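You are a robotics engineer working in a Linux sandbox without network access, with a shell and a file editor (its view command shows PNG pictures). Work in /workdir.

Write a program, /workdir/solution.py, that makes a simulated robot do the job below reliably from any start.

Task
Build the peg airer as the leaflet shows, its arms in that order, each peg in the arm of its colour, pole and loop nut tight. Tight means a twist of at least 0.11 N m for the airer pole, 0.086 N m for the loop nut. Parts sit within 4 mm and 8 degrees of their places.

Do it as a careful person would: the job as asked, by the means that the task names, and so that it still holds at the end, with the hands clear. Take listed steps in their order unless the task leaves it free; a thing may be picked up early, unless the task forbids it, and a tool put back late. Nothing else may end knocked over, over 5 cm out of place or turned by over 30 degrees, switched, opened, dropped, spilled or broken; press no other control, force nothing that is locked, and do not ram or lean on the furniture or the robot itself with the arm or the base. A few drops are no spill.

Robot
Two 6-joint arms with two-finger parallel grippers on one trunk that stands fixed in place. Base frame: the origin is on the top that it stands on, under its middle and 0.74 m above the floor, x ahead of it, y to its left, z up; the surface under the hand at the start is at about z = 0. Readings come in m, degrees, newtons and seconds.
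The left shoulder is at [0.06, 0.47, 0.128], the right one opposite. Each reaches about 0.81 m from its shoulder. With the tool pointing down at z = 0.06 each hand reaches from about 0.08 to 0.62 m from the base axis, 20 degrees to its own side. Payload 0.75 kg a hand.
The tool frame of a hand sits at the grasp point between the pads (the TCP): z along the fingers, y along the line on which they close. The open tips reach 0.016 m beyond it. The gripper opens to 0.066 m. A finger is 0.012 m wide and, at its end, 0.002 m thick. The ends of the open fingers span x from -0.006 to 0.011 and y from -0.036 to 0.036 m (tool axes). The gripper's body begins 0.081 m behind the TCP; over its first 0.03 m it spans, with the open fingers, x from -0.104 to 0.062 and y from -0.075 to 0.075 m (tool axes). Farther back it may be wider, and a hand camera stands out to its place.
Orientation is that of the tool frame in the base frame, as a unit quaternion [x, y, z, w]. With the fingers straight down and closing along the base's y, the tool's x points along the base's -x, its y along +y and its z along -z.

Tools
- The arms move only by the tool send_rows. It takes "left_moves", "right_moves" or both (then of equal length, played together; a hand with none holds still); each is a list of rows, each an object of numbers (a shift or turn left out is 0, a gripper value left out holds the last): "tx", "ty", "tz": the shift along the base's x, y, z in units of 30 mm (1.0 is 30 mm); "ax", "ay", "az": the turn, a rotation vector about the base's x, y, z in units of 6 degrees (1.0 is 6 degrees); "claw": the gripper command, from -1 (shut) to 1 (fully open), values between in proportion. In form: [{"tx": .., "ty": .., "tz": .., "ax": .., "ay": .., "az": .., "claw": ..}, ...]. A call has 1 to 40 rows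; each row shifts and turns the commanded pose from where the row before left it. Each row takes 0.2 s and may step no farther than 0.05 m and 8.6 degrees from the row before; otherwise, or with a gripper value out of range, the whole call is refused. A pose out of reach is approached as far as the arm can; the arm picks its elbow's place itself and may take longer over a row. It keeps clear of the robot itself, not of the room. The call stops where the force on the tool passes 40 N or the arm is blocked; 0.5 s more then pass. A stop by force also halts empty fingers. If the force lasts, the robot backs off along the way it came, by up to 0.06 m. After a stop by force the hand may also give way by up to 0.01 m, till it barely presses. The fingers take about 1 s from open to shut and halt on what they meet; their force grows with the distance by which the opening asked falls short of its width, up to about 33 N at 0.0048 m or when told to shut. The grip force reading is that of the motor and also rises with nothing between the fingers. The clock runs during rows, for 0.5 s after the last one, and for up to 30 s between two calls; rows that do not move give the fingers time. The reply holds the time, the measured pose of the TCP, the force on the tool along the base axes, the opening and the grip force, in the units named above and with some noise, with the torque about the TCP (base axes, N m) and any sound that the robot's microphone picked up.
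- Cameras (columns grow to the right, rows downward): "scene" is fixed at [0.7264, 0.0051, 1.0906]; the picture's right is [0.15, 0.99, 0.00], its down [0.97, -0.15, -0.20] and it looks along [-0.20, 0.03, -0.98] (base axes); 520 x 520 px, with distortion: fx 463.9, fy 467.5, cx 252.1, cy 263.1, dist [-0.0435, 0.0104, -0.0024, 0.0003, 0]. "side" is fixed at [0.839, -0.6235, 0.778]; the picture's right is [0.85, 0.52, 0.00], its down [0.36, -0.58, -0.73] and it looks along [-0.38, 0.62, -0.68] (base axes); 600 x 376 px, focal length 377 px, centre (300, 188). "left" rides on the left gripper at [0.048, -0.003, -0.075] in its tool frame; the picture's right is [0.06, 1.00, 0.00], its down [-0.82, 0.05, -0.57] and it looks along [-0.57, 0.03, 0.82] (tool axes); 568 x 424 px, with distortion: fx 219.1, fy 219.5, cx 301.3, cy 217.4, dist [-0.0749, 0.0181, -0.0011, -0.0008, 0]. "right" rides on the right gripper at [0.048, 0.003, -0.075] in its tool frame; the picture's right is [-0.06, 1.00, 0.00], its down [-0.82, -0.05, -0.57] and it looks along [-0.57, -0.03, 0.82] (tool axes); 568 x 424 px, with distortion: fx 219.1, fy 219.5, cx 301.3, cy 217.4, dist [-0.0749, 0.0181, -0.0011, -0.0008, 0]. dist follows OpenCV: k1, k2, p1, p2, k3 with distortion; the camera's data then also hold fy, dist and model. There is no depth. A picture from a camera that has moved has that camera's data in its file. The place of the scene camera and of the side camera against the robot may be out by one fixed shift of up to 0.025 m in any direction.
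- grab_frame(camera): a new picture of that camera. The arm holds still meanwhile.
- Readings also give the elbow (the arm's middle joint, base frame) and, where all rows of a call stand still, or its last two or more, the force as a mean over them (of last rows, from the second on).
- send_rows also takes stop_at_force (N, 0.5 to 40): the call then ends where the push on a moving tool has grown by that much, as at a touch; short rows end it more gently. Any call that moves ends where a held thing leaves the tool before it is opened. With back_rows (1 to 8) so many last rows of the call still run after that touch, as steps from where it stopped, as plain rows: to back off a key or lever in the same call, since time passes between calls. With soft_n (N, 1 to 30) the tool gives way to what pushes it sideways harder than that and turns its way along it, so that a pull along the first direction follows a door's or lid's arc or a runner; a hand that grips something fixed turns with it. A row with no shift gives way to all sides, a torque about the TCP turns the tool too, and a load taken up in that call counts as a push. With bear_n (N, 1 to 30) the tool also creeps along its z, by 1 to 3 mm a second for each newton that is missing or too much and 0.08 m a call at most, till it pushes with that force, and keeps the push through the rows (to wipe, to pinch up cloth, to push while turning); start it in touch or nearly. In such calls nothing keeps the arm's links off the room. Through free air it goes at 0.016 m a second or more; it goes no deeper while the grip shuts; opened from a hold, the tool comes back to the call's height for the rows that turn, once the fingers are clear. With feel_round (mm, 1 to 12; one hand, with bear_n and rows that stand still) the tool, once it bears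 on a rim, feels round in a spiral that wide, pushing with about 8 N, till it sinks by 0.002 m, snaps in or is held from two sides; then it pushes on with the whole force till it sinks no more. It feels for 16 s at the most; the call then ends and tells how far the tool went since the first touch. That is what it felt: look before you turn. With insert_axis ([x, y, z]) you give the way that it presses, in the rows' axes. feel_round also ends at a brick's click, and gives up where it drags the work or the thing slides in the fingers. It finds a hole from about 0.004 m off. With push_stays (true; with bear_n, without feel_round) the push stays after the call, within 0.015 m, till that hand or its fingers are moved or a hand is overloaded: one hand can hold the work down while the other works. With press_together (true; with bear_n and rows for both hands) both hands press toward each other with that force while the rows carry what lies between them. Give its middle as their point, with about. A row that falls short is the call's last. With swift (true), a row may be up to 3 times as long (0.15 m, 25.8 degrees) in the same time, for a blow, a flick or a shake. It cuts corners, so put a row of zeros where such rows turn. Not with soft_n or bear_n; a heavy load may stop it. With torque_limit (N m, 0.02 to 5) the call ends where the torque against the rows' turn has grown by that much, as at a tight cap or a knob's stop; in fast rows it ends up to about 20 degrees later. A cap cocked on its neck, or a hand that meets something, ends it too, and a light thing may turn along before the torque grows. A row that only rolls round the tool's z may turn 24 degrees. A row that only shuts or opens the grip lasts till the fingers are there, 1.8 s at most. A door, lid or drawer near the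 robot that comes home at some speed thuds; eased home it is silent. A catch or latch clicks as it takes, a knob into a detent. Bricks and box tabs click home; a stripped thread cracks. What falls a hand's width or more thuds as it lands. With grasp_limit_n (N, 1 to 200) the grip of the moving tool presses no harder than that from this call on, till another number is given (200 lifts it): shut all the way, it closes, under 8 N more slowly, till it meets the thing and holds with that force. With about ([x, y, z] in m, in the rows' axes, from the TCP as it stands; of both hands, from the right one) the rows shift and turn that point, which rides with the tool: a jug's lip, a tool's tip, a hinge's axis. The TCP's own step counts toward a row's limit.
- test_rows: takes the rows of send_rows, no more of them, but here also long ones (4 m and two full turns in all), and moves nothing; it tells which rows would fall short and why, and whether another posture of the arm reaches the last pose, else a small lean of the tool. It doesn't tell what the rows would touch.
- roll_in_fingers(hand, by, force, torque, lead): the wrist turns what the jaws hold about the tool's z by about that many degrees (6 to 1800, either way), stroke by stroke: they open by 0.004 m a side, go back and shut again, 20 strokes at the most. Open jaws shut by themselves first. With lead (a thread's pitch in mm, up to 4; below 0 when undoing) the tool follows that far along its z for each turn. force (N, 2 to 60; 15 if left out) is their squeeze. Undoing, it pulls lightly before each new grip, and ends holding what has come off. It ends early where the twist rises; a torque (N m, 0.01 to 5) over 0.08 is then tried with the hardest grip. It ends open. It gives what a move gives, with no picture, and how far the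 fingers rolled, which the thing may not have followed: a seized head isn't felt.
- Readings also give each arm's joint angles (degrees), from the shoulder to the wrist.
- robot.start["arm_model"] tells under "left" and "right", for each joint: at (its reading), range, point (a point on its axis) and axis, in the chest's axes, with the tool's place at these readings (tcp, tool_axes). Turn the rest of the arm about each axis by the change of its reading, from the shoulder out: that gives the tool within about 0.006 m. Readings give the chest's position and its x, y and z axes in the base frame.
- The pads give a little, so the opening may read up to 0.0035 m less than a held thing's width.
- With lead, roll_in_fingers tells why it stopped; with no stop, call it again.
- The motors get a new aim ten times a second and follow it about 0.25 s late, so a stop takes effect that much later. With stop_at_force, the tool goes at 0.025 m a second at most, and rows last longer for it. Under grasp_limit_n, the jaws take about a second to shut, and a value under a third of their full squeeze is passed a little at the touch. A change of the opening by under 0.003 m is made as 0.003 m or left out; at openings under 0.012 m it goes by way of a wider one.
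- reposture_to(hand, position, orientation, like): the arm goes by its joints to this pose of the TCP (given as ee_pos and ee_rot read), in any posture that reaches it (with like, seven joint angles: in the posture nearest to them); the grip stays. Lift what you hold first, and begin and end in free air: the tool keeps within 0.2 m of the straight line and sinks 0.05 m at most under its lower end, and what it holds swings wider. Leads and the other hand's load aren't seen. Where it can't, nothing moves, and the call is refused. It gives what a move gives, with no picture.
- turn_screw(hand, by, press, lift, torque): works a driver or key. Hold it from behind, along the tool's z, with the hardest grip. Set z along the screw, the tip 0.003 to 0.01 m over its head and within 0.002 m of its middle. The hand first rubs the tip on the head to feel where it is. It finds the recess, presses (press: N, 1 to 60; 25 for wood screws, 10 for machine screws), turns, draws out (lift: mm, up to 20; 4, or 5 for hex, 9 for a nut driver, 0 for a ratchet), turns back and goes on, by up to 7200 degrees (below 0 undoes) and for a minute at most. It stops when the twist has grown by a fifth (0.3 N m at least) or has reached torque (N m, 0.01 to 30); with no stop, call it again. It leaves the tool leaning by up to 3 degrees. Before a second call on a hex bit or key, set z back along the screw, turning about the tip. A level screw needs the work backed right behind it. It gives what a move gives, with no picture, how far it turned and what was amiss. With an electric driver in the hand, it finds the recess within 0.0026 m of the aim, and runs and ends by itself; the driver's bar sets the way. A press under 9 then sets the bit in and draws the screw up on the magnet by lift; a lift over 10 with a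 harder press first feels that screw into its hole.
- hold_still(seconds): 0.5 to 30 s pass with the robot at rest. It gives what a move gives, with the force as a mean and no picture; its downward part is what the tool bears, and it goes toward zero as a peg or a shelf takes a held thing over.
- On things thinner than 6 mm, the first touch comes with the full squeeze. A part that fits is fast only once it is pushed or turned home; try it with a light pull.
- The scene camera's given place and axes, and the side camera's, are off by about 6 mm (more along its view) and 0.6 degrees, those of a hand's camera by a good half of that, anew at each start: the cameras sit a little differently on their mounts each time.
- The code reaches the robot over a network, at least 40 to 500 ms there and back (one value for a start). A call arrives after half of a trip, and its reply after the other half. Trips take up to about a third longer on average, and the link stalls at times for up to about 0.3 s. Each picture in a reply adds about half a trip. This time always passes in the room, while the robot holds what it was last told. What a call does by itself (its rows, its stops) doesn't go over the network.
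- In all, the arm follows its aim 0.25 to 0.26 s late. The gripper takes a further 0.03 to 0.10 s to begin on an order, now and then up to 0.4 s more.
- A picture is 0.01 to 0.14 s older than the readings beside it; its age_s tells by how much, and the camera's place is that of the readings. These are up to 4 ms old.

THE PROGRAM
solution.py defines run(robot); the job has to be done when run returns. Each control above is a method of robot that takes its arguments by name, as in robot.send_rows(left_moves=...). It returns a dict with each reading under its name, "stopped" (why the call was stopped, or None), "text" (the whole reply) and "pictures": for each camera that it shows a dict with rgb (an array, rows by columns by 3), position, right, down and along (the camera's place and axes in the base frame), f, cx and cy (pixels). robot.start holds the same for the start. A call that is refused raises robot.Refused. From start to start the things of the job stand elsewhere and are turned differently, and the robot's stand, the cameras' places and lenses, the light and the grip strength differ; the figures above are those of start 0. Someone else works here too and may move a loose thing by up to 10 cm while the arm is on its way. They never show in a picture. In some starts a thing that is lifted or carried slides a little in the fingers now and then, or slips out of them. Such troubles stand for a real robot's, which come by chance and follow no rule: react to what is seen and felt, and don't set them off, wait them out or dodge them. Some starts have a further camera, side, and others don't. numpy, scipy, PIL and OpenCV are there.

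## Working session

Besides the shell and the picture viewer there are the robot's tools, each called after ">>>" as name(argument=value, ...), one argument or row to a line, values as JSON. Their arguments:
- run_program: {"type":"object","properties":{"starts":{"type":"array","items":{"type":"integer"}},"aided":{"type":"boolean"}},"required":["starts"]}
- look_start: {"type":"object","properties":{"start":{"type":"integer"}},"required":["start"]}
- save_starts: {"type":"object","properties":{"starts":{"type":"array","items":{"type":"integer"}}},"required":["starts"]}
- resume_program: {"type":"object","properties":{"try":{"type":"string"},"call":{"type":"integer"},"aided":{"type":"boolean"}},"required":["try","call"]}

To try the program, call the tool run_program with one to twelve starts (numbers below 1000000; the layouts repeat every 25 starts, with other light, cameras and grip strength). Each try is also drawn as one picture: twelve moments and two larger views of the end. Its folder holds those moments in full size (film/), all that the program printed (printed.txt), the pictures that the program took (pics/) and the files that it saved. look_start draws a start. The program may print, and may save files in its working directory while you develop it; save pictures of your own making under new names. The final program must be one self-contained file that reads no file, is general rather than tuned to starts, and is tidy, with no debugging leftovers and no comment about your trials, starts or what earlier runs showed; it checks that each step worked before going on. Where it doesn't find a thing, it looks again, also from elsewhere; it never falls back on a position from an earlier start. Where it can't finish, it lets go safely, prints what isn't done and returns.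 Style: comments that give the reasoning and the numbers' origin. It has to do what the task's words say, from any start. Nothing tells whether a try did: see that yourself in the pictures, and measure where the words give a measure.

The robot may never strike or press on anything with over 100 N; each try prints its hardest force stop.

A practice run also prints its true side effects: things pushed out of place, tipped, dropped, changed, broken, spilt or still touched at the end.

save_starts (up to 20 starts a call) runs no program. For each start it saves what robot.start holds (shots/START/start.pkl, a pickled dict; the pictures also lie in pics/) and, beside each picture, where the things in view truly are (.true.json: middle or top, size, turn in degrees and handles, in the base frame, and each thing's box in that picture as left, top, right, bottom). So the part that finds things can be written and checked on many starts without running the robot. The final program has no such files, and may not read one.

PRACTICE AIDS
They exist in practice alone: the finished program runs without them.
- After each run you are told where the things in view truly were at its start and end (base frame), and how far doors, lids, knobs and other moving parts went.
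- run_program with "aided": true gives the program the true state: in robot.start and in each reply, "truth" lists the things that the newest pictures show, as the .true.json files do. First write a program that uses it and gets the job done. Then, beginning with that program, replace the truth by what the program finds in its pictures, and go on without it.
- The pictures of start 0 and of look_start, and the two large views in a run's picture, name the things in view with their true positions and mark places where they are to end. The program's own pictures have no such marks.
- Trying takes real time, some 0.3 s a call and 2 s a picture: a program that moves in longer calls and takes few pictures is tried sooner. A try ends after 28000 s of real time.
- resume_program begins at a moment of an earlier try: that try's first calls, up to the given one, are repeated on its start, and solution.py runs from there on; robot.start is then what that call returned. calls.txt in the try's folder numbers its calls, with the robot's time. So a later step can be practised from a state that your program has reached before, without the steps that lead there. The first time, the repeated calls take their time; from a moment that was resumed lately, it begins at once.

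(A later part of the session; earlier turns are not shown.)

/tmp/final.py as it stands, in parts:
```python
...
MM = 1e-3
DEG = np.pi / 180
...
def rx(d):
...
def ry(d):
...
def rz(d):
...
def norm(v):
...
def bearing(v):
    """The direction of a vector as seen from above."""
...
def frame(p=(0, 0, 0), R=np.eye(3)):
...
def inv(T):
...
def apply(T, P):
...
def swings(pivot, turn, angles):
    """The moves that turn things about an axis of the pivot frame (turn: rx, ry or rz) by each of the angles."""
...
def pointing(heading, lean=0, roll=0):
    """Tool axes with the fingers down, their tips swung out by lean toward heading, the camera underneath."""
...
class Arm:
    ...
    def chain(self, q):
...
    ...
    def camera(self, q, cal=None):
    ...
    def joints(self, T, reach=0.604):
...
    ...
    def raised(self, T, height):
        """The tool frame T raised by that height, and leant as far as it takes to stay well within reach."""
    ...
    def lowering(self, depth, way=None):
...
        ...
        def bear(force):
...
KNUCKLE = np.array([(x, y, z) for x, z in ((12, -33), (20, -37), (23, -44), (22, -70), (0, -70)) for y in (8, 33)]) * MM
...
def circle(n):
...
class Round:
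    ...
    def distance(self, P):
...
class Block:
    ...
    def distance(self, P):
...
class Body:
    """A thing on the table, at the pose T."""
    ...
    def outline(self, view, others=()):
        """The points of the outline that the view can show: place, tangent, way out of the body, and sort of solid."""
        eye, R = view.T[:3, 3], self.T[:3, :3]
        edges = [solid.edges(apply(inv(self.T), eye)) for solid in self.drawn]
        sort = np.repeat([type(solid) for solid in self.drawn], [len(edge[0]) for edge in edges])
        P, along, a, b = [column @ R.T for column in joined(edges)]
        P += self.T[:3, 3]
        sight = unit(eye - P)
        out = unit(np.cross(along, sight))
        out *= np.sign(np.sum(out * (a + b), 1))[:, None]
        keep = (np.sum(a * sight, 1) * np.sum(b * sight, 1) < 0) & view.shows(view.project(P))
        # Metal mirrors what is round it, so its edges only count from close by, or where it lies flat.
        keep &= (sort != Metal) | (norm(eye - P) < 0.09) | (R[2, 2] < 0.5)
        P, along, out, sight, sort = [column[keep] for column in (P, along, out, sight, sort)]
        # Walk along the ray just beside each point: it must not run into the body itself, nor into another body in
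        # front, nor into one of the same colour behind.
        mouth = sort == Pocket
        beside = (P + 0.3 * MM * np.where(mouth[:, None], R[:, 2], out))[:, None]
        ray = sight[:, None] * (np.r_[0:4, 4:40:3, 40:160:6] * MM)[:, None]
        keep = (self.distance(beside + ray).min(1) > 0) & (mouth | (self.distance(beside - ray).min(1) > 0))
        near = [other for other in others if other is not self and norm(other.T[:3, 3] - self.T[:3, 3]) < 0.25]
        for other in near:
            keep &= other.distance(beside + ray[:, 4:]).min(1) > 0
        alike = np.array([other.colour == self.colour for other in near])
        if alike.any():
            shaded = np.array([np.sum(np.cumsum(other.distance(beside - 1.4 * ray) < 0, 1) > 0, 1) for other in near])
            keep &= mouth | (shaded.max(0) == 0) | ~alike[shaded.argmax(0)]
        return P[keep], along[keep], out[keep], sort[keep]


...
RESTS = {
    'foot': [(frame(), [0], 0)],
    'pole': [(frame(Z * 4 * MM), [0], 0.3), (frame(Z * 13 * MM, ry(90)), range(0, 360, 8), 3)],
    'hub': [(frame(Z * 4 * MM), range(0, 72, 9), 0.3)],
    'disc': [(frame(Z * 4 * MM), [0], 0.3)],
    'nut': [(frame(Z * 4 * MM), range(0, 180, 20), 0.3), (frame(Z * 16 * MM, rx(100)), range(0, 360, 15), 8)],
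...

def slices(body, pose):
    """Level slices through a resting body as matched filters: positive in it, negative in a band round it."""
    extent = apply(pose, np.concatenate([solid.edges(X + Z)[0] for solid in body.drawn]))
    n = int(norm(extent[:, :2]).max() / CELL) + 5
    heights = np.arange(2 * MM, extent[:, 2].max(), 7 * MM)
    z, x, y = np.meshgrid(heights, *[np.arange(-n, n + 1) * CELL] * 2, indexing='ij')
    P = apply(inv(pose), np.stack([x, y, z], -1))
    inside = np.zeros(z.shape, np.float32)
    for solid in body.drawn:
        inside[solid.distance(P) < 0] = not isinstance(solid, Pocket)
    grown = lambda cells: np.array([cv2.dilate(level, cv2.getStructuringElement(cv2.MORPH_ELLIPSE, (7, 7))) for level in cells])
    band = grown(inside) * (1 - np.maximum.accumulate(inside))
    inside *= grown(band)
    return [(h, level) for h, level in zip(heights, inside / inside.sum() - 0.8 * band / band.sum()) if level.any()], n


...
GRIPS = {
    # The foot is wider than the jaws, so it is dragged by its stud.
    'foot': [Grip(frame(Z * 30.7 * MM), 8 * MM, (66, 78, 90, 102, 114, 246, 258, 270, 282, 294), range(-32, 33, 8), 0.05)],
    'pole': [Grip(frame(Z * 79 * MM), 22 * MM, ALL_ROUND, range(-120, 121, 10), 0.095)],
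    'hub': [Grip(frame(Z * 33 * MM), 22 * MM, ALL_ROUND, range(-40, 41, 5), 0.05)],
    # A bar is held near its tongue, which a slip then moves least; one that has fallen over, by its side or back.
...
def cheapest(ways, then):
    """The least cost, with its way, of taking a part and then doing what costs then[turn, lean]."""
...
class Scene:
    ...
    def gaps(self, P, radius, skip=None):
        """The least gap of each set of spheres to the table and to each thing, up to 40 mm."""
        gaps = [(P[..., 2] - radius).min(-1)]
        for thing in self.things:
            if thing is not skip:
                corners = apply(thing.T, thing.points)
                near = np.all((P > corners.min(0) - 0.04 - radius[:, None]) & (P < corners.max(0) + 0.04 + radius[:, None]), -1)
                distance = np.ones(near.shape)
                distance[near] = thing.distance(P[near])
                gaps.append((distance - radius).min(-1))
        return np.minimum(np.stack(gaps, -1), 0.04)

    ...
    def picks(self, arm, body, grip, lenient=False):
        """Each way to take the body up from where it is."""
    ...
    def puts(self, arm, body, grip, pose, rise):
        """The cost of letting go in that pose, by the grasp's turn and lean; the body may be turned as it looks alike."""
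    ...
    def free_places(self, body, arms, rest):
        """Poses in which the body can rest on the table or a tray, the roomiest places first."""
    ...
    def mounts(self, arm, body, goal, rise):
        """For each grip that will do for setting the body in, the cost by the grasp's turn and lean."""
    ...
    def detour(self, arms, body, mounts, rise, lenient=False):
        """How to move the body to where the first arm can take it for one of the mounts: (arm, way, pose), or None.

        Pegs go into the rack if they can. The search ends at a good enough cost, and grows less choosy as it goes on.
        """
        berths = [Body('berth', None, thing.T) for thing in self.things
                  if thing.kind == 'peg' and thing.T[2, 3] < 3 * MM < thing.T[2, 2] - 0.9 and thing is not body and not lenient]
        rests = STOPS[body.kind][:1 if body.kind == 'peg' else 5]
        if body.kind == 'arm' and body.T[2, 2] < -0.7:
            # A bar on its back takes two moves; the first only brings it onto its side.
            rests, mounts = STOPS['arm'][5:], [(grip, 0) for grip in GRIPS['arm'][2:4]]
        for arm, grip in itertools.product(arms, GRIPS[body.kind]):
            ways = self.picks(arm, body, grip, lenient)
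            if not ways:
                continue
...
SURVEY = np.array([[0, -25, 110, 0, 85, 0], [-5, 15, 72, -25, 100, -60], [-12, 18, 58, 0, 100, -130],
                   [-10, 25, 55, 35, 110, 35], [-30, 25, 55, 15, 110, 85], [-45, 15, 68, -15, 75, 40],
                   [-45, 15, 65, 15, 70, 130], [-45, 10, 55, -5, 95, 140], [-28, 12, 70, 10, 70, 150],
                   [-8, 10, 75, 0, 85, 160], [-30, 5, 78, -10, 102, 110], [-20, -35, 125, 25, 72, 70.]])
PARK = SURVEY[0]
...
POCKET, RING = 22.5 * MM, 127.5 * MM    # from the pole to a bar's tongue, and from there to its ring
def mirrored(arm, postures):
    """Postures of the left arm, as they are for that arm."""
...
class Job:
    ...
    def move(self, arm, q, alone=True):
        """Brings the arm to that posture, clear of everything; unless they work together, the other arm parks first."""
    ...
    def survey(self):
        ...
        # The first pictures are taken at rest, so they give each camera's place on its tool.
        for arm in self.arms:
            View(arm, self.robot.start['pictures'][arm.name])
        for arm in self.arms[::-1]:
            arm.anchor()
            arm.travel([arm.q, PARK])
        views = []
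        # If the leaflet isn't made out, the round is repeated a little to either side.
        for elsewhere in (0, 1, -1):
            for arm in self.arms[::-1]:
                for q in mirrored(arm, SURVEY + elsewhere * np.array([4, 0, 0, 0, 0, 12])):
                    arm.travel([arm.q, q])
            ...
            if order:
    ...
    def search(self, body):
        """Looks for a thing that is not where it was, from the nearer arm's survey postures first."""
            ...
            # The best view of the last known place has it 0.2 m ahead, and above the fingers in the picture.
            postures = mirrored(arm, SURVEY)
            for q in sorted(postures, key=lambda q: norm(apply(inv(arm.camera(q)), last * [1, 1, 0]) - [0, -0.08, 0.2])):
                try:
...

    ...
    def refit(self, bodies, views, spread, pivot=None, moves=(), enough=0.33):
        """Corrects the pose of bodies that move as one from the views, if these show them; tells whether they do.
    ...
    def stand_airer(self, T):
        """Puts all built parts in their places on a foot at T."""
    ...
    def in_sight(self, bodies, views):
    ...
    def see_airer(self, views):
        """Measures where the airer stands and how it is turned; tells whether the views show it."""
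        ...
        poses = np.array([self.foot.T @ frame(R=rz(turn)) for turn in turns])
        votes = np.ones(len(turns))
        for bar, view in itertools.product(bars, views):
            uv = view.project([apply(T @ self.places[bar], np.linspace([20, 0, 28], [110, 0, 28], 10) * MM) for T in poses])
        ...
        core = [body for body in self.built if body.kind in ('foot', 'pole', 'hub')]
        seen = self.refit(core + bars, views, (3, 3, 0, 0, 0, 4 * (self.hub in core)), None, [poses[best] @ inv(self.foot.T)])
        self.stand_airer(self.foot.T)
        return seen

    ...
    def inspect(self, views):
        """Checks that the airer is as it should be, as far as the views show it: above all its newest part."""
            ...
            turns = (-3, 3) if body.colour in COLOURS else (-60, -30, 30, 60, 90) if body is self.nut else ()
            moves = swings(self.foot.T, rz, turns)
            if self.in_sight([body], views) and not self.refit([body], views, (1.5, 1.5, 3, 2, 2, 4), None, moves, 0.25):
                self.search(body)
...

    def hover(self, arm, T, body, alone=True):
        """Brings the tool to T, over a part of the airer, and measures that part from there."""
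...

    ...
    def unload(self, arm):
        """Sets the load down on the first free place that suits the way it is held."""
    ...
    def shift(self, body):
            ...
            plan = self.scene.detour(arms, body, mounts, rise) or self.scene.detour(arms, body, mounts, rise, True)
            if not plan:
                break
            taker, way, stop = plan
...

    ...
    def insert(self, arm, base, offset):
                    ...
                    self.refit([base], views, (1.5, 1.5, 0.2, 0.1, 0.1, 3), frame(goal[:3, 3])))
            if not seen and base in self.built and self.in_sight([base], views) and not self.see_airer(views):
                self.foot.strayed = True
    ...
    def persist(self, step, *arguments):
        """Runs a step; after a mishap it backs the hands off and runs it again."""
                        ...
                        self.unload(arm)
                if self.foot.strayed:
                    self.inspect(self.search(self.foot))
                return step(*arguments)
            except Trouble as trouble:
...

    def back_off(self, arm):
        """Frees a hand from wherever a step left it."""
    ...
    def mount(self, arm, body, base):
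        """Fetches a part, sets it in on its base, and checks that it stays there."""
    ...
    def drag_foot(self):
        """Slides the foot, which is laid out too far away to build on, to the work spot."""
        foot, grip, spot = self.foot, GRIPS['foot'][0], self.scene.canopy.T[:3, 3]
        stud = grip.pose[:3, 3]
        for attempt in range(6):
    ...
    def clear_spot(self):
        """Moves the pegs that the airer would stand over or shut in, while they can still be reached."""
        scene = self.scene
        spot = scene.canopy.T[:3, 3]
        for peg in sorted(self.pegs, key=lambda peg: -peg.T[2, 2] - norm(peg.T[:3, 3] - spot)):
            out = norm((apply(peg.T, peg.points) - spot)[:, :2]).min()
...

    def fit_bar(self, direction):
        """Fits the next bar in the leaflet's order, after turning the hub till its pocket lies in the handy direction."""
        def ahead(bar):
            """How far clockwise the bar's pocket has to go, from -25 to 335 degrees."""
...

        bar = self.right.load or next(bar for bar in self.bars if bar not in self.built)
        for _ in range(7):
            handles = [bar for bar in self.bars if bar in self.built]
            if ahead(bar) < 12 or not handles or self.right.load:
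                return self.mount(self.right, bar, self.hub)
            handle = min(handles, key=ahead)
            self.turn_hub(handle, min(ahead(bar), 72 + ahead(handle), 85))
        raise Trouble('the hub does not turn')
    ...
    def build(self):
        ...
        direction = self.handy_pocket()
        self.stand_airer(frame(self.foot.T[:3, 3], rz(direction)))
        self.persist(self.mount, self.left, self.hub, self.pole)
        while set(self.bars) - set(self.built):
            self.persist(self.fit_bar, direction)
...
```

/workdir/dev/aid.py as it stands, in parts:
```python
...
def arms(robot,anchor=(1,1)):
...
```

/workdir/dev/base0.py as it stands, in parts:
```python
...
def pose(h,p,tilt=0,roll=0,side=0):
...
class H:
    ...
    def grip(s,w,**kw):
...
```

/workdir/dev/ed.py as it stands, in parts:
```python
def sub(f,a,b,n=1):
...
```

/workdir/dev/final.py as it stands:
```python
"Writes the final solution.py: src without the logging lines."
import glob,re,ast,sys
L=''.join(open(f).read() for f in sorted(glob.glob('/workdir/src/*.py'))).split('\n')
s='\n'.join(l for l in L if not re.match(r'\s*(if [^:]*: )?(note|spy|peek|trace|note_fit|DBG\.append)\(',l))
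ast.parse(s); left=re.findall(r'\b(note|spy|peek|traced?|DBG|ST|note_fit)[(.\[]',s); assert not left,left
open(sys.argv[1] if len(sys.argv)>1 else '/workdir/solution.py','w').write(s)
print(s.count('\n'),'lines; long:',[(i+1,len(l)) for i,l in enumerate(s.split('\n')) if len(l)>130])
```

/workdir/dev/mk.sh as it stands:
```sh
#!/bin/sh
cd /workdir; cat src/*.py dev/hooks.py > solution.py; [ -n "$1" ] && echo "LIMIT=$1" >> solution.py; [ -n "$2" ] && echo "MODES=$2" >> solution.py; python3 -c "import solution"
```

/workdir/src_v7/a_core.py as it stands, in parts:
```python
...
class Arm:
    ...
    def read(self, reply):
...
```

```bash
cd /workdir && python3 - <<'E'
exec(open('/workdir/dev/ed.py').read())
sub(B,' * GL\n','\n')
E
sed -n '/^class Trouble/,/    def seat/p' src/a_core.py; sed -n '/    def jaws/,$p' src/a_core.py
```

```text
class Trouble(Exception):
    """A step cannot be done, or did not work."""


def burden(q):
    """The factor on each joint's play and sag: the shoulder's grow with the moment of the arm's weight.

    The upper arm has 1.8 times the forearm's share in that moment, and its line lies 11 degrees off the joint's zero.
    """
    moment = 1.8 * np.sin((q[1] + 11) * DEG) + np.sin((q[1] + q[2]) * DEG)
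    return np.array([1, (abs(moment) + 0.5) / 2.8, 1, 1, 1, 1])


class Arm:
    """One arm: its kinematics, its calibration, what it holds, and moves that allow for its soft joints.

    Moves are planned in joint angles, where friction and sag are simple, and only then turned into rows.
    """

    def __init__(self, robot, name, reply):
        self.robot, self.name = robot, name
        self.sign = -1 if name == 'left' else 1
        self.shoulder = np.array([0.06, -0.47 * self.sign, 0.128])
        self.other = None
        self.cal = np.zeros(17)             # see CAL_SPREAD
        self.mount = None                   # the camera's frame on the tool, as its pictures give it
        self.load = self.grip = None        # the body in the fingers, and by which of its grips
        self.source = None                  # where the pads were when they took it
        self.gripped = self.held = None     # its frame in the tool's: as it was taken, and as last seen
        self.chances = 0                    # tries left at setting it in with this hold
        self.retreat = None                 # the shift that takes the hand back to free air
        self.sag = np.array([0, 1.5, 0, 0, 0.3, 0])     # degrees by which weight bends each joint; learnt on the way
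        self.way = np.zeros(6)              # which way each joint last turned, from -1 to 1
        self.read(reply)
        self.aim = self.q                   # the posture that is commanded

    def chain(self, q):
        """The uncalibrated tool frame in a posture, with a point on each joint's axis and those axes."""
        R0 = rz(q[0])
        R1 = R0 @ ry(q[1])
        R2 = R1 @ ry(q[2])
        R3 = R2 @ rz(q[3])
        R = R3 @ ry(q[4]) @ rz(q[5])
        elbow = self.shoulder + R1 @ UPPER_ARM
        wrist = elbow + R2[:, 2] * FOREARM
        pivots = np.array([self.shoulder, self.shoulder, elbow, wrist, wrist, wrist])
        axes = np.array([Z, R1[:, 1], R2[:, 1], R3[:, 2], R3[:, 1], R[:, 2]])
        return frame(wrist + R[:, 2] * HAND, R), pivots, axes

    def nominal(self, q):
        return self.chain(q)[0]

    def stand(self, cal):
        """How the arm's base is truly shifted and tilted."""
        return frame(self.shoulder) @ twist(np.r_[cal[:5], 0]) @ frame(-self.shoulder)

    def tool(self, q=None, cal=None):
        """The true tool frame, by default in the present posture."""
        q, cal = self.q if q is None else q, self.cal if cal is None else cal
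        return self.stand(cal) @ self.nominal(q + cal[5:11] / DEG)

    def camera(self, q, cal=None):
        cal = self.cal if cal is None else cal
        return self.tool(q, cal) @ self.mount @ twist(cal[11:])

    def joints(self, T, reach=0.604):
        """The posture, elbow up, that puts the true tool at T, or None. Stretched out, the wrist is 0.606 m away."""
        T = inv(self.stand(self.cal)) @ T
        w = T[:3, 3] - T[:3, 2] * HAND - self.shoulder
        if not 0.22 < norm(w) < reach:
            return None
        upper, crook = norm(UPPER_ARM), np.arctan2(UPPER_ARM[0], UPPER_ARM[2])
        bend = np.arccos((w @ w - upper ** 2 - FOREARM ** 2) / (2 * upper * FOREARM))
        lift = np.arctan2(norm(w[:2]), w[2]) - np.arctan2(FOREARM * np.sin(bend), upper + FOREARM * np.cos(bend))
        M = (rz(bearing(w)) @ ry((lift + bend) / DEG)).T @ T[:3, :3]
        q = np.array([bearing(w), (lift - crook) / DEG, (bend + crook) / DEG, bearing(M[:2, 2]),
                      np.arccos(min(M[2, 2], 1)) / DEG, bearing(M[2, :2] * [-1, 1])])
        both = np.array([q, q - self.cal[5:11] / DEG])
        return both[1] if np.all((both > LOWEST + 3) & (both < HIGHEST - 3)) else None

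    def raised(self, T, height):
        """The tool frame T raised by that height, and leant as far as it takes to stay well within reach."""
        across = np.cross(unit((T[:3, 3] - self.shoulder) * [1, 1, 0]), Z)
        for lean in range(0, 60, 2):
            above = frame(T[:3, 3] + height * Z, cv2.Rodrigues(across * lean * DEG)[0] @ T[:3, :3])
            if norm(apply(above, -HAND * Z) - self.shoulder) < 0.59:
                break
        return above

    def read(self, reply):
        """Takes the posture from a reply; the joint angles come in tenths of a degree, so the tool's pose refines them."""
        self.reply = reply
        s = self.sign
        # The third of the seven angles is fixed, and the left arm's rolls count the other way round.
        q = np.array(reply[self.name + '_joint angles'])[[0, 1, 3, 4, 5, 6]] * [s, 1, 1, s, 1, s]
        T, pivots, axes = self.chain(q)
        turn = Rotation.from_quat(reply[self.name + '_ee_rot']) * Rotation.from_matrix(T[:3, :3].T)
        # Least squares, each reading weighed by its rounding: 0.1 mm, 0.001 rad and 0.03 degrees.
        miss = np.r_[(reply[self.name + '_ee_pos'] - T[:3, 3]) / 1e-4, turn.as_rotvec() / 1e-3, np.zeros(6)]
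        J = np.r_[np.cross(axes, T[:3, 3] - pivots).T * DEG / 1e-4, axes.T * DEG / 1e-3, np.eye(6) / 0.03]
        self.q = q + np.linalg.lstsq(J, miss, rcond=None)[0]
        self.width = reply[self.name + '_gripper_width']

    def send(self, rows):
        """Plays rows, 40 to a call, and raises Trouble where the arm is stopped or its load slips."""
        for i in range(0, len(rows), 40):
            try:
                self.read(self.robot.send_rows(**{self.name + '_moves': rows[i:i + 40]}))
                text = self.reply['text']
                stopped = self.reply['stopped'] or 'now the measured' in text or 'out of reach' in text
            except self.robot.Refused:
                stopped = True
            if stopped:
                note('STOP', self.reply['stopped'], self.reply['text'].split('clock')[0])
                # A stop resets what is commanded, for both arms.
                for arm in self, self.other:
                    arm.read(self.reply)
                    arm.anchor()
            if self.has_slipped():
                body, self.load = self.load, None
                if self.jaws(0) > 3 * MM:
                    self.load = body
                    raise Trouble(f'the {body} slid down to a thinner part')
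                body.T, body.strayed = frame(self.tool()[:3, 3] * [1, 1, 0]), True
                raise Trouble(f'the {body} left the fingers')
            if stopped:
                raise Trouble(f'the {self.name} arm was stopped')

    def has_slipped(self):
        """Whether the fingers have closed further on the load than the pads' give explains."""
        return self.load and self.width < self.grip.width - 6 * MM

    def steer(self, aims, rest=0, most=8.4):
        """Commands these postures in turn, in rows just within the limits of 50 mm and 8.6 degrees, then rests."""
        rows = []
        for aim in aims:
            A, B = self.nominal(self.aim), self.nominal(aim)
            shift, turn = B[:3, 3] - A[:3, 3], Rotation.from_matrix(B[:3, :3] @ A[:3, :3].T).as_rotvec(degrees=True)
            n = int(max(norm(shift) / 0.048, norm(turn) / most)) + 1
            rows += [dict(zip(('tx', 'ty', 'tz', 'ax', 'ay', 'az'), (np.r_[shift / 0.03, turn / 6] / n).tolist()))] * n
            self.aim = aim
        self.send(rows + [{'tx': 0.0}] * rest)

    def roll(self, degrees, lowering=0):
        """Rolls the wrist, after a lowering; a pure roll may take 24 degrees a row, and a long one goes by its middle."""
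        shares = [0] * bool(np.any(lowering)) + [0.5] * bool(abs(degrees) > 90) + [1]
        self.steer([self.aim + lowering + JOINT[5] * degrees * share for share in shares], most=23.9)

    def aims(self, path):
        """What to command so that the joints truly follow the path: ahead by their play, and up by their sag."""
        if any(q is None for q in path):
            raise Trouble(f'the {self.name} arm does not reach')
        aims, before = [], self.q
        for q in path:
            self.way = np.clip(self.way + (q - before) / 0.1, -1, 1)
            aims.append(q + (self.way * PLAY - self.sag) * burden(q))
            before = q
        return aims

    def follow(self, path):
        """Moves along a path of postures, and puts most of the error at its end down to sag."""
        self.steer(self.aims(path), 2)
        self.sag += 0.7 * np.clip(self.q - path[-1], -1.5, 1.5) * burden(self.q)

    def anchor(self):
        """Makes the commanded pose known by setting it outright, where the arm is; rows only ever add to it."""
        self.aim = self.q - self.sag * burden(self.q)
        T = self.nominal(self.aim)
        try:
            self.read(self.robot.reposture_to(hand=self.name, position=T[:3, 3].tolist(),
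                                              orientation=Rotation.from_matrix(T[:3, :3]).as_quat().tolist(),
                                              like=list(self.reply[self.name + '_joint angles'])))
        except self.robot.Refused:
            self.aim = self.q
        self.way = np.zeros(6)

    def travel(self, path):
        """Moves through free air along a path of postures, easing in and out so that nothing swings."""
        rows = np.r_[0, np.cumsum(np.max(abs(np.diff(path, axis=0)) / PACE, 1))]
        n = int(1.5 * rows[-1]) + 2
        t = np.arange(1, n + 1) / n
        eased = rows[-1] * (t - 0.7 * np.sin(2 * np.pi * t) / (2 * np.pi))
        self.follow(np.transpose([np.interp(eased, rows, angles) for angles in np.transpose(path)]))
        if max(abs(self.q - path[-1])) > 12:
            self.anchor()
            raise Trouble(f'the {self.name} arm did not get there')

    def line(self, T, step=0.012):
        """Moves the tool straight to T, at 60 mm a second."""
        here = self.tool()
        distance, angle = apart(here, T)
        n = int(max(distance / step, angle / 5)) + 1
        path = [self.joints(between(here, T, k / n)) for k in range(1, n + 1)]
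        if any(q is None for q in path) or abs(np.diff([self.q] + path, axis=0)).max() > 25:
            note('  line', self.q, *path)
            raise Trouble(f'the {self.name} arm cannot follow a line')
        self.follow(path)

    def joint_step(self, shift, turn=(0, 0, 0)):
        """The change of posture that gives a small shift and turn (radians) of the tool."""
        T, pivots, axes = self.chain(self.q)
        return np.linalg.solve(np.r_[np.cross(axes, T[:3, 3] - pivots).T, axes.T] * DEG, np.r_[shift, turn])

    def lowering(self, depth, way=None):
        """The change of aim that lowers the tool by the shoulder alone, first taking up most of that joint's play.

        The shoulder sticks over about 20 mm of height, the other joints over 1 to 3 mm. So fine moves set the height
        with it and then leave it alone. With way 0 its aim is left in the middle of the play, so that it doesn't press.
        """
        step = depth / norm(self.tool()[:2, 3] - self.shoulder[:2]) / DEG
        way = np.sign(step) if way is None else way
        slack = (way - self.way[1]) * PLAY * burden(self.q) * 0.85
        self.way[1] = way
        return JOINT[1] * (slack + step)

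    def sink(self, depth):
        self.steer([self.aim + self.lowering(depth)], 1)

    def settle(self, point, place, across=1.1 * MM, height=2 * MM):
        """Nudges a point of the tool to a place, till the readings show it there; the limits widen if that drags on."""
        idle = np.zeros(3)
        for k in range(12):
            here = apply(self.tool(), point)
            miss, patience = place - here, max(1, k / 3)
            if abs(miss[2]) > height * np.sqrt(patience):
                step = 0.7 * miss * Z
                self.sink(-step[2])
            elif norm(miss[:2]) > across * patience:
                step = 0.7 * miss * [1, 1, 0]
                self.steer([self.aim + self.joint_step(step)], 1)
            else:
                break
            # Nudges that come to nothing add up to a push; more than the shoulder's play means an obstacle.
            idle += step - (apply(self.tool(), point) - here)
            if norm(idle) > 0.025:
                raise Trouble(f'the {self.name} hand is held up')
        note('  settle', k, (apply(self.tool(), point) - place) / MM)

    def seat(self, point, place, rim, floor, press=7 * MM, widest=7 * MM):
    def jaws(self, width):
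        self.send([{'claw': float(np.clip(2 * width / OPEN - 1, -1, 1))}])
        return self.width

    def pinch(self, body, width):
        """Shuts the fingers on a body of that width; the pads give by up to 3.5 mm, and a slanted body reads wider."""
        if not -4.5 * MM < self.jaws(0) - width < 3.5 * MM:
            raise Trouble(f'the fingers missed the {body}')
        note('  grip', body, self.width / MM)
```

```bash
cd /workdir && python3 - <<'E'
exec(open('/workdir/dev/ed.py').read())
# longer ray for what hides a body
sub(D,'''        ray = sight[:, None] * (np.r_[0:4, 4:40:3, 40:160:6] * MM)[:, None]
        keep = (self.distance(beside + ray).min(1) > 0) & (mouth | (self.distance(beside - ray).min(1) > 0))
        near = [other for other in others if other is not self and norm(other.T[:3, 3] - self.T[:3, 3]) < 0.25]
        for other in near:
            keep &= other.distance(beside + ray[:, 4:]).min(1) > 0
''','''        ray, long_ray = [sight[:, None] * steps[:, None] * MM for steps in (np.r_[0:4, 4:40:3, 40:160:6], np.r_[4:40:3, 40:250:6])]
        keep = (self.distance(beside + ray).min(1) > 0) & (mouth | (self.distance(beside - ray).min(1) > 0))
        near = [other for other in others if other is not self and norm(other.T[:3, 3] - self.T[:3, 3]) < 0.25]
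        for other in near:
            keep &= other.distance(beside + long_ray).min(1) > 0
''')
sub(G,"self.in_sight([base], views) and not self.see_airer(views)","self.in_sight([base], views[-1:]) and not self.see_airer(views)")
# the foot keeps its turn when it is found anew
sub(G,'''                if self.foot.strayed:
                    self.inspect(self.search(self.foot))
''','''                if self.foot.strayed:
                    self.find_airer()
''')
sub(G,'''    def hover(self, arm, T, body''','''    def find_airer(self):
        """Looks for the airer anew. Its round foot shows no turn, so the last known one is the best guess."""
        turn = self.foot.T[:3, :3]
        views = self.search(self.foot)
        self.foot.T = frame(self.foot.T[:3, 3], turn)
        self.inspect(views)

    def hover(self, arm, T, body''')
sub(G,'''        seen = self.refit(core + bars, views, (3, 3, 0, 0, 0, 4 * (self.hub in core)), None, [poses[best] @ inv(self.foot.T)])
''','''        # A bare hub looks the same every 72 degrees, so a few starts cover all its turns.
        moves = swings(self.foot.T, rz, (-24, -12, 12, 24, 36) if self.hub in core and not bars else [turns[best]])
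        seen = self.refit(core + bars, views, (3, 3, 0, 0, 0, 4 * (self.hub in core)), None, moves)
''')
sub(G,'''    def fit_bar(self, direction):''','''    def fit_hub(self, direction):
        """Sets the hub on the pole with a pocket in that direction."""
        if self.hub not in self.built:
            self.stand_airer(frame(self.foot.T[:3, 3], rz(direction)))
        self.mount(self.left, self.hub, self.pole)

    def fit_bar(self, direction):''')
sub(G,'''        bar = self.right.load or next(bar for bar in self.bars if bar not in self.built)
        for _ in range(7):
            handles = [bar for bar in self.bars if bar in self.built]
''','''        bar = self.right.load or next(bar for bar in self.bars if bar not in self.built)
        for _ in range(7):
            handles = [bar for bar in self.bars if bar in self.built]
            if not handles:
                # The first bar may have any pocket, so it takes the nearest.
                self.stand_airer(self.foot.T @ frame(R=rz(-72 * round(ahead(bar) / 72))))
''')
sub(G,'''        self.stand_airer(frame(self.foot.T[:3, 3], rz(direction)))
        self.persist(self.mount, self.left, self.hub, self.pole)
''','''        self.persist(self.fit_hub, direction)
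''')
sub(G,'''            if not plan:
                # It may be hemmed in.''','''            if not plan and any(then.min() < np.inf for _, then in self.scene.mounts(arm, body, goal, rise)):
                # It may be hemmed in.''')
sub(G,'''        for arm in self.arms:
            try:
                self.back_off(arm)
                if arm.load:
                    self.unload(arm)
                self.move(arm, PARK, False)
            except Trouble as trouble:
                print(f'The {arm.name} hand is not clear: {trouble}.')
''','''        # The second round is for a hand that met a mishap, or had the other one in its way.
        for last_round, arm in itertools.product((False, True), self.arms):
            try:
                self.back_off(arm)
                if arm.load:
                    self.unload(arm)
                self.move(arm, PARK, False)
            except Trouble as trouble:
                if last_round:
                    print(f'The {arm.name} hand is not clear: {trouble}.')
''')
E
grep -n "def swings" -A4 src/*.py; python3 dev/final.py /tmp/final.py; awk 'length>120{print FILENAME":"FNR": "length}' src/*.py | wc -l;  awk 'length>120{print FNR": "length}' /tmp/final.py | tr '\n' ' '
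```

```text
src/a_core.py:103:def swings(pivot, turn, angles):
src/a_core.py-104-    """The moves that turn things about an axis of the pivot frame (turn: rx, ry or rz) by each of the angles."""
src/a_core.py-105-    return [pivot @ frame(R=turn(angle)) @ inv(pivot) for angle in angles]
src/a_core.py-106-
src/a_core.py-107-
2189 lines; long: [(802, 131), (891, 135), (1079, 148), (1257, 133), (1274, 132), (1504, 131)]
40
219: 123 272: 122 514: 125 552: 128 658: 122 739: 123 802: 131 889: 130 891: 135 935: 128 1023: 122 1035: 123 1041: 125 1058: 122 1079: 148 1108: 127 1143: 128 1235: 122 1257: 133 1274: 132 1280: 127 1302: 128 1314: 121 1487: 121 1504: 131 1555: 124 1569: 125 1580: 129 1591: 121 1695: 121 1742: 123 1770: 126 1889: 125 1916: 128 2015: 122 2070: 121 2107: 123 
```

```bash
cd /workdir && awk 'length>120 && !/^ *(if [^:]*: )?note\(/{print FILENAME":"FNR": "$0}' src/*.py | sed 's/^src\///'
```

```text
a_core.py:219:         """Takes the posture from a reply; the joint angles come in tenths of a degree, so the tool's pose refines them."""
a_core.py:273:         """Rolls the wrist, after a lowering; a pure roll may take 24 degrees a row, and a long one goes by its middle."""
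b_view.py:78:     return cv2.remap(image, np.float32(np.clip(uv, -9, 9999)).reshape(len(uv), -1, 2), None, cv2.INTER_LINEAR).reshape(shape)
c_calib.py:7: CAL_SPREAD = np.r_[np.full(3, 5 * MM), np.array([0.5, 0.5, 1, 1, 1, 3, 2, 3]) * DEG, np.full(3, 4 * MM), np.full(3, 0.35 * DEG)]
d_shapes.py:26:         self.radius, self.low, self.high, self.bore, self.middle = radius * MM, low * MM, high * MM, bore * MM, X * x * MM
d_shapes.py:107:     return [Block((-a, b - 4, 0), (a, b, 7), rz(turn)) for a, b, turn in ((x, y, 0), (y, x, 90), (x, y, 180), (y, x, 270))]
d_shapes.py:170:         ray, long_ray = [sight[:, None] * steps[:, None] * MM for steps in (np.r_[0:4, 4:40:3, 40:160:6], np.r_[4:40:3, 40:250:6])]
e_find.py:15:             (frame(Z * 9 * MM, ry(-4) @ rx(90)), range(0, 360, 6), 4), (frame(Z * 9 * MM, ry(-4) @ rx(-90)), range(0, 360, 6), 4),
e_find.py:17:     'peg': [(frame(Z * 2 * MM), [0], 0.5), (frame(Z * 8 * MM, ry(85)), range(0, 360, 15), 8), (frame(Z * 78 * MM, rx(180)), [0], 0.5)],
e_find.py:61:     grown = lambda cells: np.array([cv2.dilate(level, cv2.getStructuringElement(cv2.MORPH_ELLIPSE, (7, 7))) for level in cells])
f_plan.py:15:                            [(20, 0, -37), (20, 22, -37), (-28, 0, -54), (-28, 22, -54)], 10).reshape(-1, 3) * MM, KNUCKLE]
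f_plan.py:27:     'foot': [Grip(frame(Z * 30.7 * MM), 8 * MM, (66, 78, 90, 102, 114, 246, 258, 270, 282, 294), range(-32, 33, 8), 0.05)],
f_plan.py:33:             *[Grip(frame(np.array([x, 0, 25]) * MM, rx(roll)), width * MM, (0, 180), range(-48, 49, 8), 0.05, np.inf, 2 * MM)
f_plan.py:50:          'arm': [frame(Z * MM, ry(7.5))] + [frame(Z * height * MM, ry(pitch) @ rx(side * roll)) for height, pitch, roll in
f_plan.py:71:     return frame(T[:3, 3] * [1, 1, 0], rz(bearing(T[:3, 0]))) @ max((rest[0] for rest in RESTS['arm'][1:]), key=lambda rest: rest[2, :3] @ T[2, :3])
f_plan.py:100:         bends = [shoulder, crook + wide, elbow + wide, elbow - wide, crook - wide, shoulder, elbow, wrist, apply(T, -0.14 * Z)]
f_plan.py:135:                 near = np.all((P > corners.min(0) - 0.04 - radius[:, None]) & (P < corners.max(0) + 0.04 + radius[:, None]), -1)
f_plan.py:228:         """The cost of letting go in that pose, by the grasp's turn and lean; the body may be turned as it looks alike."""
f_plan.py:250:         patch = np.concatenate([circle(24) * r for r in np.linspace(0, min(np.ptp(corners, axis=0)[:2].max() / 2 + 0.012, 0.05), 6)])
f_plan.py:267:                 yield [T for T, S in zip(poses, shadows) if distance(S).min() > MM and self.table.find_simplex(S[:, :2]).min() >= 0]
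f_plan.py:273:         return [(grip, self.puts(arm, body, grip, goal, rise) + ((np.array(grip.leans) - liked) / within) ** 2 + grip.drawback)
f_plan.py:296:                   if thing.kind == 'peg' and thing.T[2, 3] < 3 * MM < thing.T[2, 2] - 0.9 and thing is not body and not lenient]
f_plan.py:308:                 for stops in itertools.chain([holes], *[self.free_places(body, {arm, arms[0]}, rest) for rest in rests]):
g_job.py:133:             for q in sorted(postures, key=lambda q: norm(apply(inv(arm.camera(q)), last * [1, 1, 0]) - [0, -0.08, 0.2])):
g_job.py:151:             if body not in (self.leaflet, found, *loads, *self.built) and sum(self.in_sight([body], [view]) for view in views) > 1:
g_job.py:205:             uv = view.project([apply(T @ self.places[bar], np.linspace([20, 0, 28], [110, 0, 28], 10) * MM) for T in poses])
g_job.py:220:         seen = self.refit([bar], views, (2, 3, 1.5, 0.5, 0.5, 2), bar.T @ frame(RING * X), swings(bar.T, rz, (-6, -3, 3, 6)))
g_job.py:231:         return self.refit([peg], views, (0.4, 0.4, 3, 4, 4, 0), peg.T @ frame(55 * MM * Z), [frame(Z * h * MM) for h in (5, 11)])
g_job.py:242:             if self.in_sight([body], views) and not self.refit([body], views, (1.5, 1.5, 3, 2, 2, 4), None, moves, 0.25):
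g_job.py:346:         """Brings the load to that height over the goal, in the handiest of the turns that look alike, and returns it."""
g_job.py:393:         """Moves a loose part out of the way, to where it can be taken for its place: a peg, for even the farthest ring."""
g_job.py:421:                 near = sorted((part for part in gaps if gaps[part] < 0.03), key=lambda part: (part.kind != 'peg', gaps[part]))
g_job.py:544:             options = [(*cheapest(self.scene.picks(arm, foot, grip), self.scene.puts(arm, foot, grip, goal, grip.rise)), arm)
g_job.py:572:                 shut_in = out < 0.15 or out < 0.22 and all(way.cost > 8 for way in scene.picks(self.left, peg, GRIPS['peg'][0]))
g_job.py:675:         """Fits the next bar in the leaflet's order, after turning the hub till its pocket lies in the handy direction."""
g_job.py:731:             before, proud = proud, np.array([bear[k](force - 5 * (proud[k] < -2 * MM)) - homes[arms[k]] for k in (0, 1)])
g_job.py:771:         above = arm.joints(arm.raised(frame(self.nut.T[:3, 3], pointing(bearing(self.nut.T[:3, 3] - arm.shoulder))), 0.08))
```

```bash
cd /workdir && python3 - <<'E'
exec(open('/workdir/dev/ed.py').read())
sub(A,'''"""Takes the posture from a reply; the joint angles come in tenths of a degree, so the tool's pose refines them."""''','''"""Takes the posture from a reply; its angles come in tenths of a degree, so the tool's pose refines them."""''')
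sub(A,'''"""Rolls the wrist, after a lowering; a pure roll may take 24 degrees a row, and a long one goes by its middle."""''','''"""Rolls the wrist, after a lowering. A pure roll may take 24 degrees a row; a long one goes by its middle."""''')
sub(B,'''    return cv2.remap(image, np.float32(np.clip(uv, -9, 9999)).reshape(len(uv), -1, 2), None, cv2.INTER_LINEAR).reshape(shape)''','''    grid = np.float32(np.clip(uv, -9, 9999)).reshape(len(uv), -1, 2)
    return cv2.remap(image, grid, None, cv2.INTER_LINEAR).reshape(shape)''')
sub(C,'''np.array([0.5, 0.5, 1, 1, 1, 3, 2, 3]) * DEG, np.full(3, 4 * MM)''','''np.array([0.5, 0.5, 1, 1, 1, 3, 2, 3]) * DEG,
                   np.full(3, 4 * MM)''')
sub(D,'''        self.radius, self.low, self.high, self.bore, self.middle = radius * MM, low * MM, high * MM, bore * MM, X * x * MM''','''        self.radius, self.low, self.high, self.bore = radius * MM, low * MM, high * MM, bore * MM
        self.middle = X * x * MM''')
sub(D,'''(a, b, 7), rz(turn)) for a, b, turn''','''(a, b, 7), rz(turn))
            for a, b, turn''')
sub(D,'''        ray, long_ray = [sight[:, None] * steps[:, None] * MM for steps in (np.r_[0:4, 4:40:3, 40:160:6], np.r_[4:40:3, 40:250:6])]''','''        ray, long_ray = [sight[:, None] * steps[:, None] * MM
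                         for steps in (np.r_[0:4, 4:40:3, 40:160:6], np.r_[4:40:3, 40:250:6])]''')
sub(E,'''range(0, 360, 6), 4), (frame(Z * 9 * MM, ry(-4) @ rx(-90))''','''range(0, 360, 6), 4),
            (frame(Z * 9 * MM, ry(-4) @ rx(-90))''')
sub(E,'''range(0, 360, 15), 8), (frame(Z * 78''','''range(0, 360, 15), 8),
            (frame(Z * 78''')
sub(E,'''    grown = lambda cells: np.array([cv2.dilate(level, cv2.getStructuringElement(cv2.MORPH_ELLIPSE, (7, 7))) for level in cells])
''','')
sub(E,'''def slices(body, pose):''','''def grown(cells):
    """Each level of cells, widened by three cells all round."""
    return np.array([cv2.dilate(level, cv2.getStructuringElement(cv2.MORPH_ELLIPSE, (7, 7))) for level in cells])


def slices(body, pose):''')
sub(F,'''10).reshape(-1, 3) * MM, KNUCKLE]''','''10).reshape(-1, 3) * MM,
               KNUCKLE]''')
sub(F,'''(66, 78, 90, 102, 114, 246, 258, 270, 282, 294), range(-32, 33, 8), 0.05)],''','''(*range(66, 115, 12), *range(246, 295, 12)), range(-32, 33, 8), 0.05)],''')
sub(F,'''(0, 180), range(-48, 49, 8), 0.05, np.inf, 2 * MM)
              for x in (28, 48) for roll''','''(0, 180), range(-48, 49, 8),
                   0.05, np.inf, 2 * MM) for x in (28, 48) for roll''')
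sub(F,'''[frame(Z * height * MM, ry(pitch) @ rx(side * roll)) for height, pitch, roll in
                                            ((38, 22, 18), (68, 35, 12), (80, 28, 105)) for side in (1, -1)]}''','''[frame(Z * height * MM, ry(pitch) @ rx(side * roll))
                                            for height, pitch, roll in ((38, 22, 18), (68, 35, 12), (80, 28, 105))
                                            for side in (1, -1)]}''')
sub(F,'''    return frame(T[:3, 3] * [1, 1, 0], rz(bearing(T[:3, 0]))) @ max((rest[0] for rest in RESTS['arm'][1:]), key=lambda rest: rest[2, :3] @ T[2, :3])''','''    face = max((rest[0] for rest in RESTS['arm'][1:]), key=lambda rest: rest[2, :3] @ T[2, :3])
    return frame(T[:3, 3] * [1, 1, 0], rz(bearing(T[:3, 0]))) @ face''')
sub(F,'''        bends = [shoulder, crook + wide, elbow + wide, elbow - wide, crook - wide, shoulder, elbow, wrist, apply(T, -0.14 * Z)]''','''        bends = [shoulder, crook + wide, elbow + wide, elbow - wide, crook - wide, shoulder,
                 elbow, wrist, apply(T, -0.14 * Z)]''')
sub(F,'''                corners = apply(thing.T, thing.points)
                near = np.all((P > corners.min(0) - 0.04 - radius[:, None]) & (P < corners.max(0) + 0.04 + radius[:, None]), -1)''','''                corners, margin = apply(thing.T, thing.points), 0.04 + radius[:, None]
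                near = np.all((P > corners.min(0) - margin) & (P < corners.max(0) + margin), -1)''')
sub(F,'''"""The cost of letting go in that pose, by the grasp's turn and lean; the body may be turned as it looks alike."""''','''"""The cost, by the grasp's turn and lean, of letting go in that pose or in one that looks alike."""''')
sub(F,'''        patch = np.concatenate([circle(24) * r for r in np.linspace(0, min(np.ptp(corners, axis=0)[:2].max() / 2 + 0.012, 0.05), 6)])''','''        radius = min(np.ptp(corners, axis=0)[:2].max() / 2 + 0.012, 0.05)
        patch = np.concatenate([circle(24) * r for r in np.linspace(0, radius, 6)])''')
sub(F,'''zip(poses, shadows) if distance(S).min() > MM''','''zip(poses, shadows)
                       if distance(S).min() > MM''')
sub(F,'''        return [(grip, self.puts(arm, body, grip, goal, rise) + ((np.array(grip.leans) - liked) / within) ** 2 + grip.drawback)
''','''        return [(grip, self.puts(arm, body, grip, goal, rise)
                 + ((np.array(grip.leans) - liked) / within) ** 2 + grip.drawback)
''')
sub(F,'''        berths = [Body('berth', None, thing.T) for thing in self.things
                  if thing.kind == 'peg' and thing.T[2, 3] < 3 * MM < thing.T[2, 2] - 0.9 and thing is not body and not lenient]''','''        # A peg that stands on its tip topples at a touch, so it is given a wide berth.
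        standing = [peg for peg in self.things if peg.kind == 'peg' and peg.T[2, 3] < 3 * MM and peg.T[2, 2] > 0.9]
        berths = [Body('berth', None, peg.T) for peg in standing if peg is not body and not lenient]''')
sub(F,'''                for stops in itertools.chain([holes], *[self.free_places(body, {arm, arms[0]}, rest) for rest in rests]):''','''                places = [self.free_places(body, {arm, arms[0]}, rest) for rest in rests]
                for stops in itertools.chain([holes], *places):''')
sub(G,'''            postures = mirrored(arm, SURVEY)
            for q in sorted(postures, key=lambda q: norm(apply(inv(arm.camera(q)), last * [1, 1, 0]) - [0, -0.08, 0.2])):''','''            for q in sorted(mirrored(arm, SURVEY),
                            key=lambda q: norm(apply(inv(arm.camera(q)), last * [1, 1, 0]) - [0, -0.08, 0.2])):''')
sub(G,'''            if body not in (self.leaflet, found, *loads, *self.built) and sum(self.in_sight([body], [view]) for view in views) > 1:''','''            loose = body not in (self.leaflet, found, *loads, *self.built)
            if loose and sum(self.in_sight([body], [view]) for view in views) > 1:''')
sub(G,'''        votes = np.ones(len(turns))
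''','''        votes, spine = np.ones(len(turns)), np.linspace([20, 0, 28], [110, 0, 28], 10) * MM
''')
sub(G,'''self.places[bar], np.linspace([20, 0, 28], [110, 0, 28], 10) * MM)''','''self.places[bar], spine)''')
sub(G,'''        seen = self.refit([bar], views, (2, 3, 1.5, 0.5, 0.5, 2), bar.T @ frame(RING * X), swings(bar.T, rz, (-6, -3, 3, 6)))''','''        seen = self.refit([bar], views, (2, 3, 1.5, 0.5, 0.5, 2), bar.T @ frame(RING * X),
                          swings(bar.T, rz, (-6, -3, 3, 6)))''')
sub(G,'''peg.T @ frame(55 * MM * Z), [frame(Z * h * MM) for h in (5, 11)])''','''peg.T @ frame(55 * MM * Z),
                          [frame(Z * proud * MM) for proud in (5, 11)])''')
sub(G,'''            moves = swings(self.foot.T, rz, turns)
            if self.in_sight([body], views) and not self.refit([body], views, (1.5, 1.5, 3, 2, 2, 4), None, moves, 0.25):''','''            spread, moves = (1.5, 1.5, 3, 2, 2, 4), swings(self.foot.T, rz, turns)
            if self.in_sight([body], views) and not self.refit([body], views, spread, None, moves, 0.25):''')
sub(G,'''"""Brings the load to that height over the goal, in the handiest of the turns that look alike, and returns it."""''','''"""Brings the load to that height over the handiest of the goal's look-alike turns, and returns that one."""''')
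sub(G,'''"""Moves a loose part out of the way, to where it can be taken for its place: a peg, for even the farthest ring."""''','''"""Moves a loose part away, to where it can be taken for its place: a peg, for even the farthest ring."""''')
sub(G,'''                near = sorted((part for part in gaps if gaps[part] < 0.03), key=lambda part''','''                near = sorted((part for part in gaps if gaps[part] < 0.03),
                              key=lambda part''')
sub(G,'''            options = [(*cheapest(self.scene.picks(arm, foot, grip), self.scene.puts(arm, foot, grip, goal, grip.rise)), arm)''','''            options = [(*cheapest(scene.picks(arm, foot, grip), scene.puts(arm, foot, grip, goal, grip.rise)), arm)''')
sub(G,'''        foot, grip, spot = self.foot, GRIPS['foot'][0], self.scene.canopy.T[:3, 3]
        stud = grip.pose[:3, 3]''','''        scene, foot, grip = self.scene, self.foot, GRIPS['foot'][0]
        spot, stud = scene.canopy.T[:3, 3], grip.pose[:3, 3]''')
sub(G,'''                shut_in = out < 0.15 or out < 0.22 and all(way.cost > 8 for way in scene.picks(self.left, peg, GRIPS['peg'][0]))''','''                shut_in = out < 0.15 or out < 0.22 and all(way.cost > 8 for way in scene.picks(self.left, peg, grip))''')
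sub(G,'''        scene = self.scene
        spot = scene.canopy.T[:3, 3]
        for peg in sorted''','''        scene, grip = self.scene, GRIPS['peg'][0]
        spot = scene.canopy.T[:3, 3]
        for peg in sorted''')
sub(G,'''"""Fits the next bar in the leaflet's order, after turning the hub till its pocket lies in the handy direction."""''','''"""Fits the next bar in the leaflet's order, after turning the hub till its pocket lies in that direction."""''')
sub(G,'''            before, proud = proud, np.array([bear[k](force - 5 * (proud[k] < -2 * MM)) - homes[arms[k]] for k in (0, 1)])''','''            before = proud
            proud = np.array([bear[k](force - 5 * (before[k] < -2 * MM)) - homes[arms[k]] for k in (0, 1)])''')
sub(G,'''        above = arm.joints(arm.raised(frame(self.nut.T[:3, 3], pointing(bearing(self.nut.T[:3, 3] - arm.shoulder))), 0.08))''','''        nut = self.nut.T[:3, 3]
        above = arm.joints(arm.raised(frame(nut, pointing(bearing(nut - arm.shoulder))), 0.08))''')
E
sed -i 's/len(l)>130/len(l)>120/' dev/final.py; python3 dev/final.py /tmp/final.py; sed -n 1,60p dev/dry.py | head -70
```

```text
2215 lines; long: []
exec(open('/workdir/dev/off.py').read())
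import traceback
spy=peek=lambda *a:None
def steer(self,aims,rest=0,most=0): self.aim=aims[-1]; self.q=self.aim.copy(); self.reply['left_moment']=[0,0,.3*(J.turned[J.nut]>2200 if J.nut in J.built else J.turned[J.pole]>1100)]
PLAY=PLAY*0
Arm.steer=steer
def jaws(self,w):
    self.width=min(w,OPEN)
    if w==0:
        d,w=min((norm((t.T@g.pose)[:3,3]-apply(self.tool(),PAD)),g.width) for t in J.scene.things for g in GRIPS.get(t.kind,()))
        if d<.01: self.width=w
    return self.width
Arm.jaws=jaws
def seat(self,point,place,rim,floor,*a,**k):
    self.line(shifted(self.tool(),np.r_[place[:2],floor]-apply(self.tool(),point))); return True
Arm.seat=seat
fit=lambda *a,**k:(1,50)
Job.in_sight=lambda s,b,v:True
ST['n']=0; Job.see_airer=lambda s,v:s.stand_airer(s.foot.T)
class V_: pass
def look(self,arm):
    if not arm.load: arm.jaws(OPEN)
    v=V_(); v.q=arm.q; return v
Job.check_peg=lambda s,p,v:(s.loose.discard(p),s.stand_airer(s.foot.T)); Job.look=look; Job.inspect=lambda s,a:s.stand_airer(s.foot.T); Job.search=lambda s,b:0
def job(run):
    global J,note
    out=[]; note=lambda *a:out.append(' '.join(str(np.round(x,2)) if isinstance(x,(np.ndarray,float)) else str(x) for x in a)) if a[0].strip() not in ('settle','refit','grip','stroke','mount','drag','height','proud','bear') else 0
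    class R: start=pickle.load(open(f'runs/{run}/log.pkl','rb'))[0]
    J=Job(R); t0=time.time()
    for a,c in zip(J.arms,pickle.load(open(f'cache/{run}.pkl','rb'))[0]): a.cal=c; a.sag=np.zeros(6); a.q=a.aim=PARK.copy()
    def survey():
        W=pickle.load(open(f'cache/{run}.world','rb')); J.leaflet=Body(*W[0]); J.places.update({p:frame(R=rz(72*k))@frame([o,0,h]) for P,o,h in ((J.bars,POCKET,.116),(J.pegs,POCKET+RING,.0835)) for k,p in enumerate(P)})
        J.scene.things=[J.leaflet,J.foot,J.disc,J.hub,J.pole,J.nut,*J.trays,*J.bars,*J.pegs]
        for b in J.scene.things: b.T=[w[2] for w in W if w[:2]==(b.kind,b.colour)][0]
    J.survey=survey
    try: J.build(); J.finish(); res='OK'
    except Exception as e: res='FAIL '+(str(e) if isinstance(e,Trouble) else traceback.format_exc()[-260:])
    open(f'cache/{run}.dry','w').write('\n'.join(out))
    short=[o for o in dict.fromkeys(out) if o.startswith(('TROUBLE','press'))]
    return f'{run[9:]} t{time.time()-t0:.0f} {res} via {sum("via" in o for o in out)} {short}'
if 'drop' in sys.argv[0]: job=None
runs=[r for r in survey_runs() if len(sys.argv)<2 or r[9:] in sys.argv[1:]]
if job: print('\n'.join(pmap(job,runs)))
```

```bash
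cd /workdir && time python3 dev/dry.py 103 110 108 121 2>&1 | cut -c1-200; sh dev/mk.sh 3200
```

```text
The white pole is screwed down with 0.30 N m.
The white nut is screwed down with 0.30 N m.
The white pole is screwed down with 0.30 N m.
The white nut is screwed down with 0.30 N m.
The white pole is screwed down with 0.30 N m.
The white nut is screwed down with 0.30 N m.
The white pole is screwed down with 0.30 N m.
The white nut is screwed down with 0.30 N m.
103 t54 OK via 2 ['press red peg green peg [3.84 4.11 3.73 7.75] [45, 25]', 'press pink peg yellow peg [ inf 2.99  inf 3.27] [25, 25]', 'press blue peg yellow peg [5.27  inf 6.1  5.83] [35, 25]']
108 t33 OK via 0 ['press blue peg red peg [4.58 4.47 4.54  inf] [35, 45]', 'press pink peg yellow peg [ inf 2.99  inf 5.64] [25, 25]', 'press pink peg green peg [ inf 6.53  inf 4.98] [25, 25]']
110 t30 OK via 0 ['press red peg green peg [3.53 4.07 3.47 7.2 ] [35, 25]', 'press pink peg yellow peg [ inf 2.99  inf 3.26] [25, 25]', 'press blue peg yellow peg [5.26  inf 6.06 5.53] [35, 25]']
121 t103 OK via 3 ['press red peg green peg [3.25 3.86 3.19 6.65] [35, 25]', 'press pink peg yellow peg [ inf 2.99  inf 3.06] [25, 25]', 'press blue peg yellow peg [5.06  inf 5.85 5.25] [25, 25]']
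real	2m37.351s
user	3m37.425s
sys	0m1.456s
```

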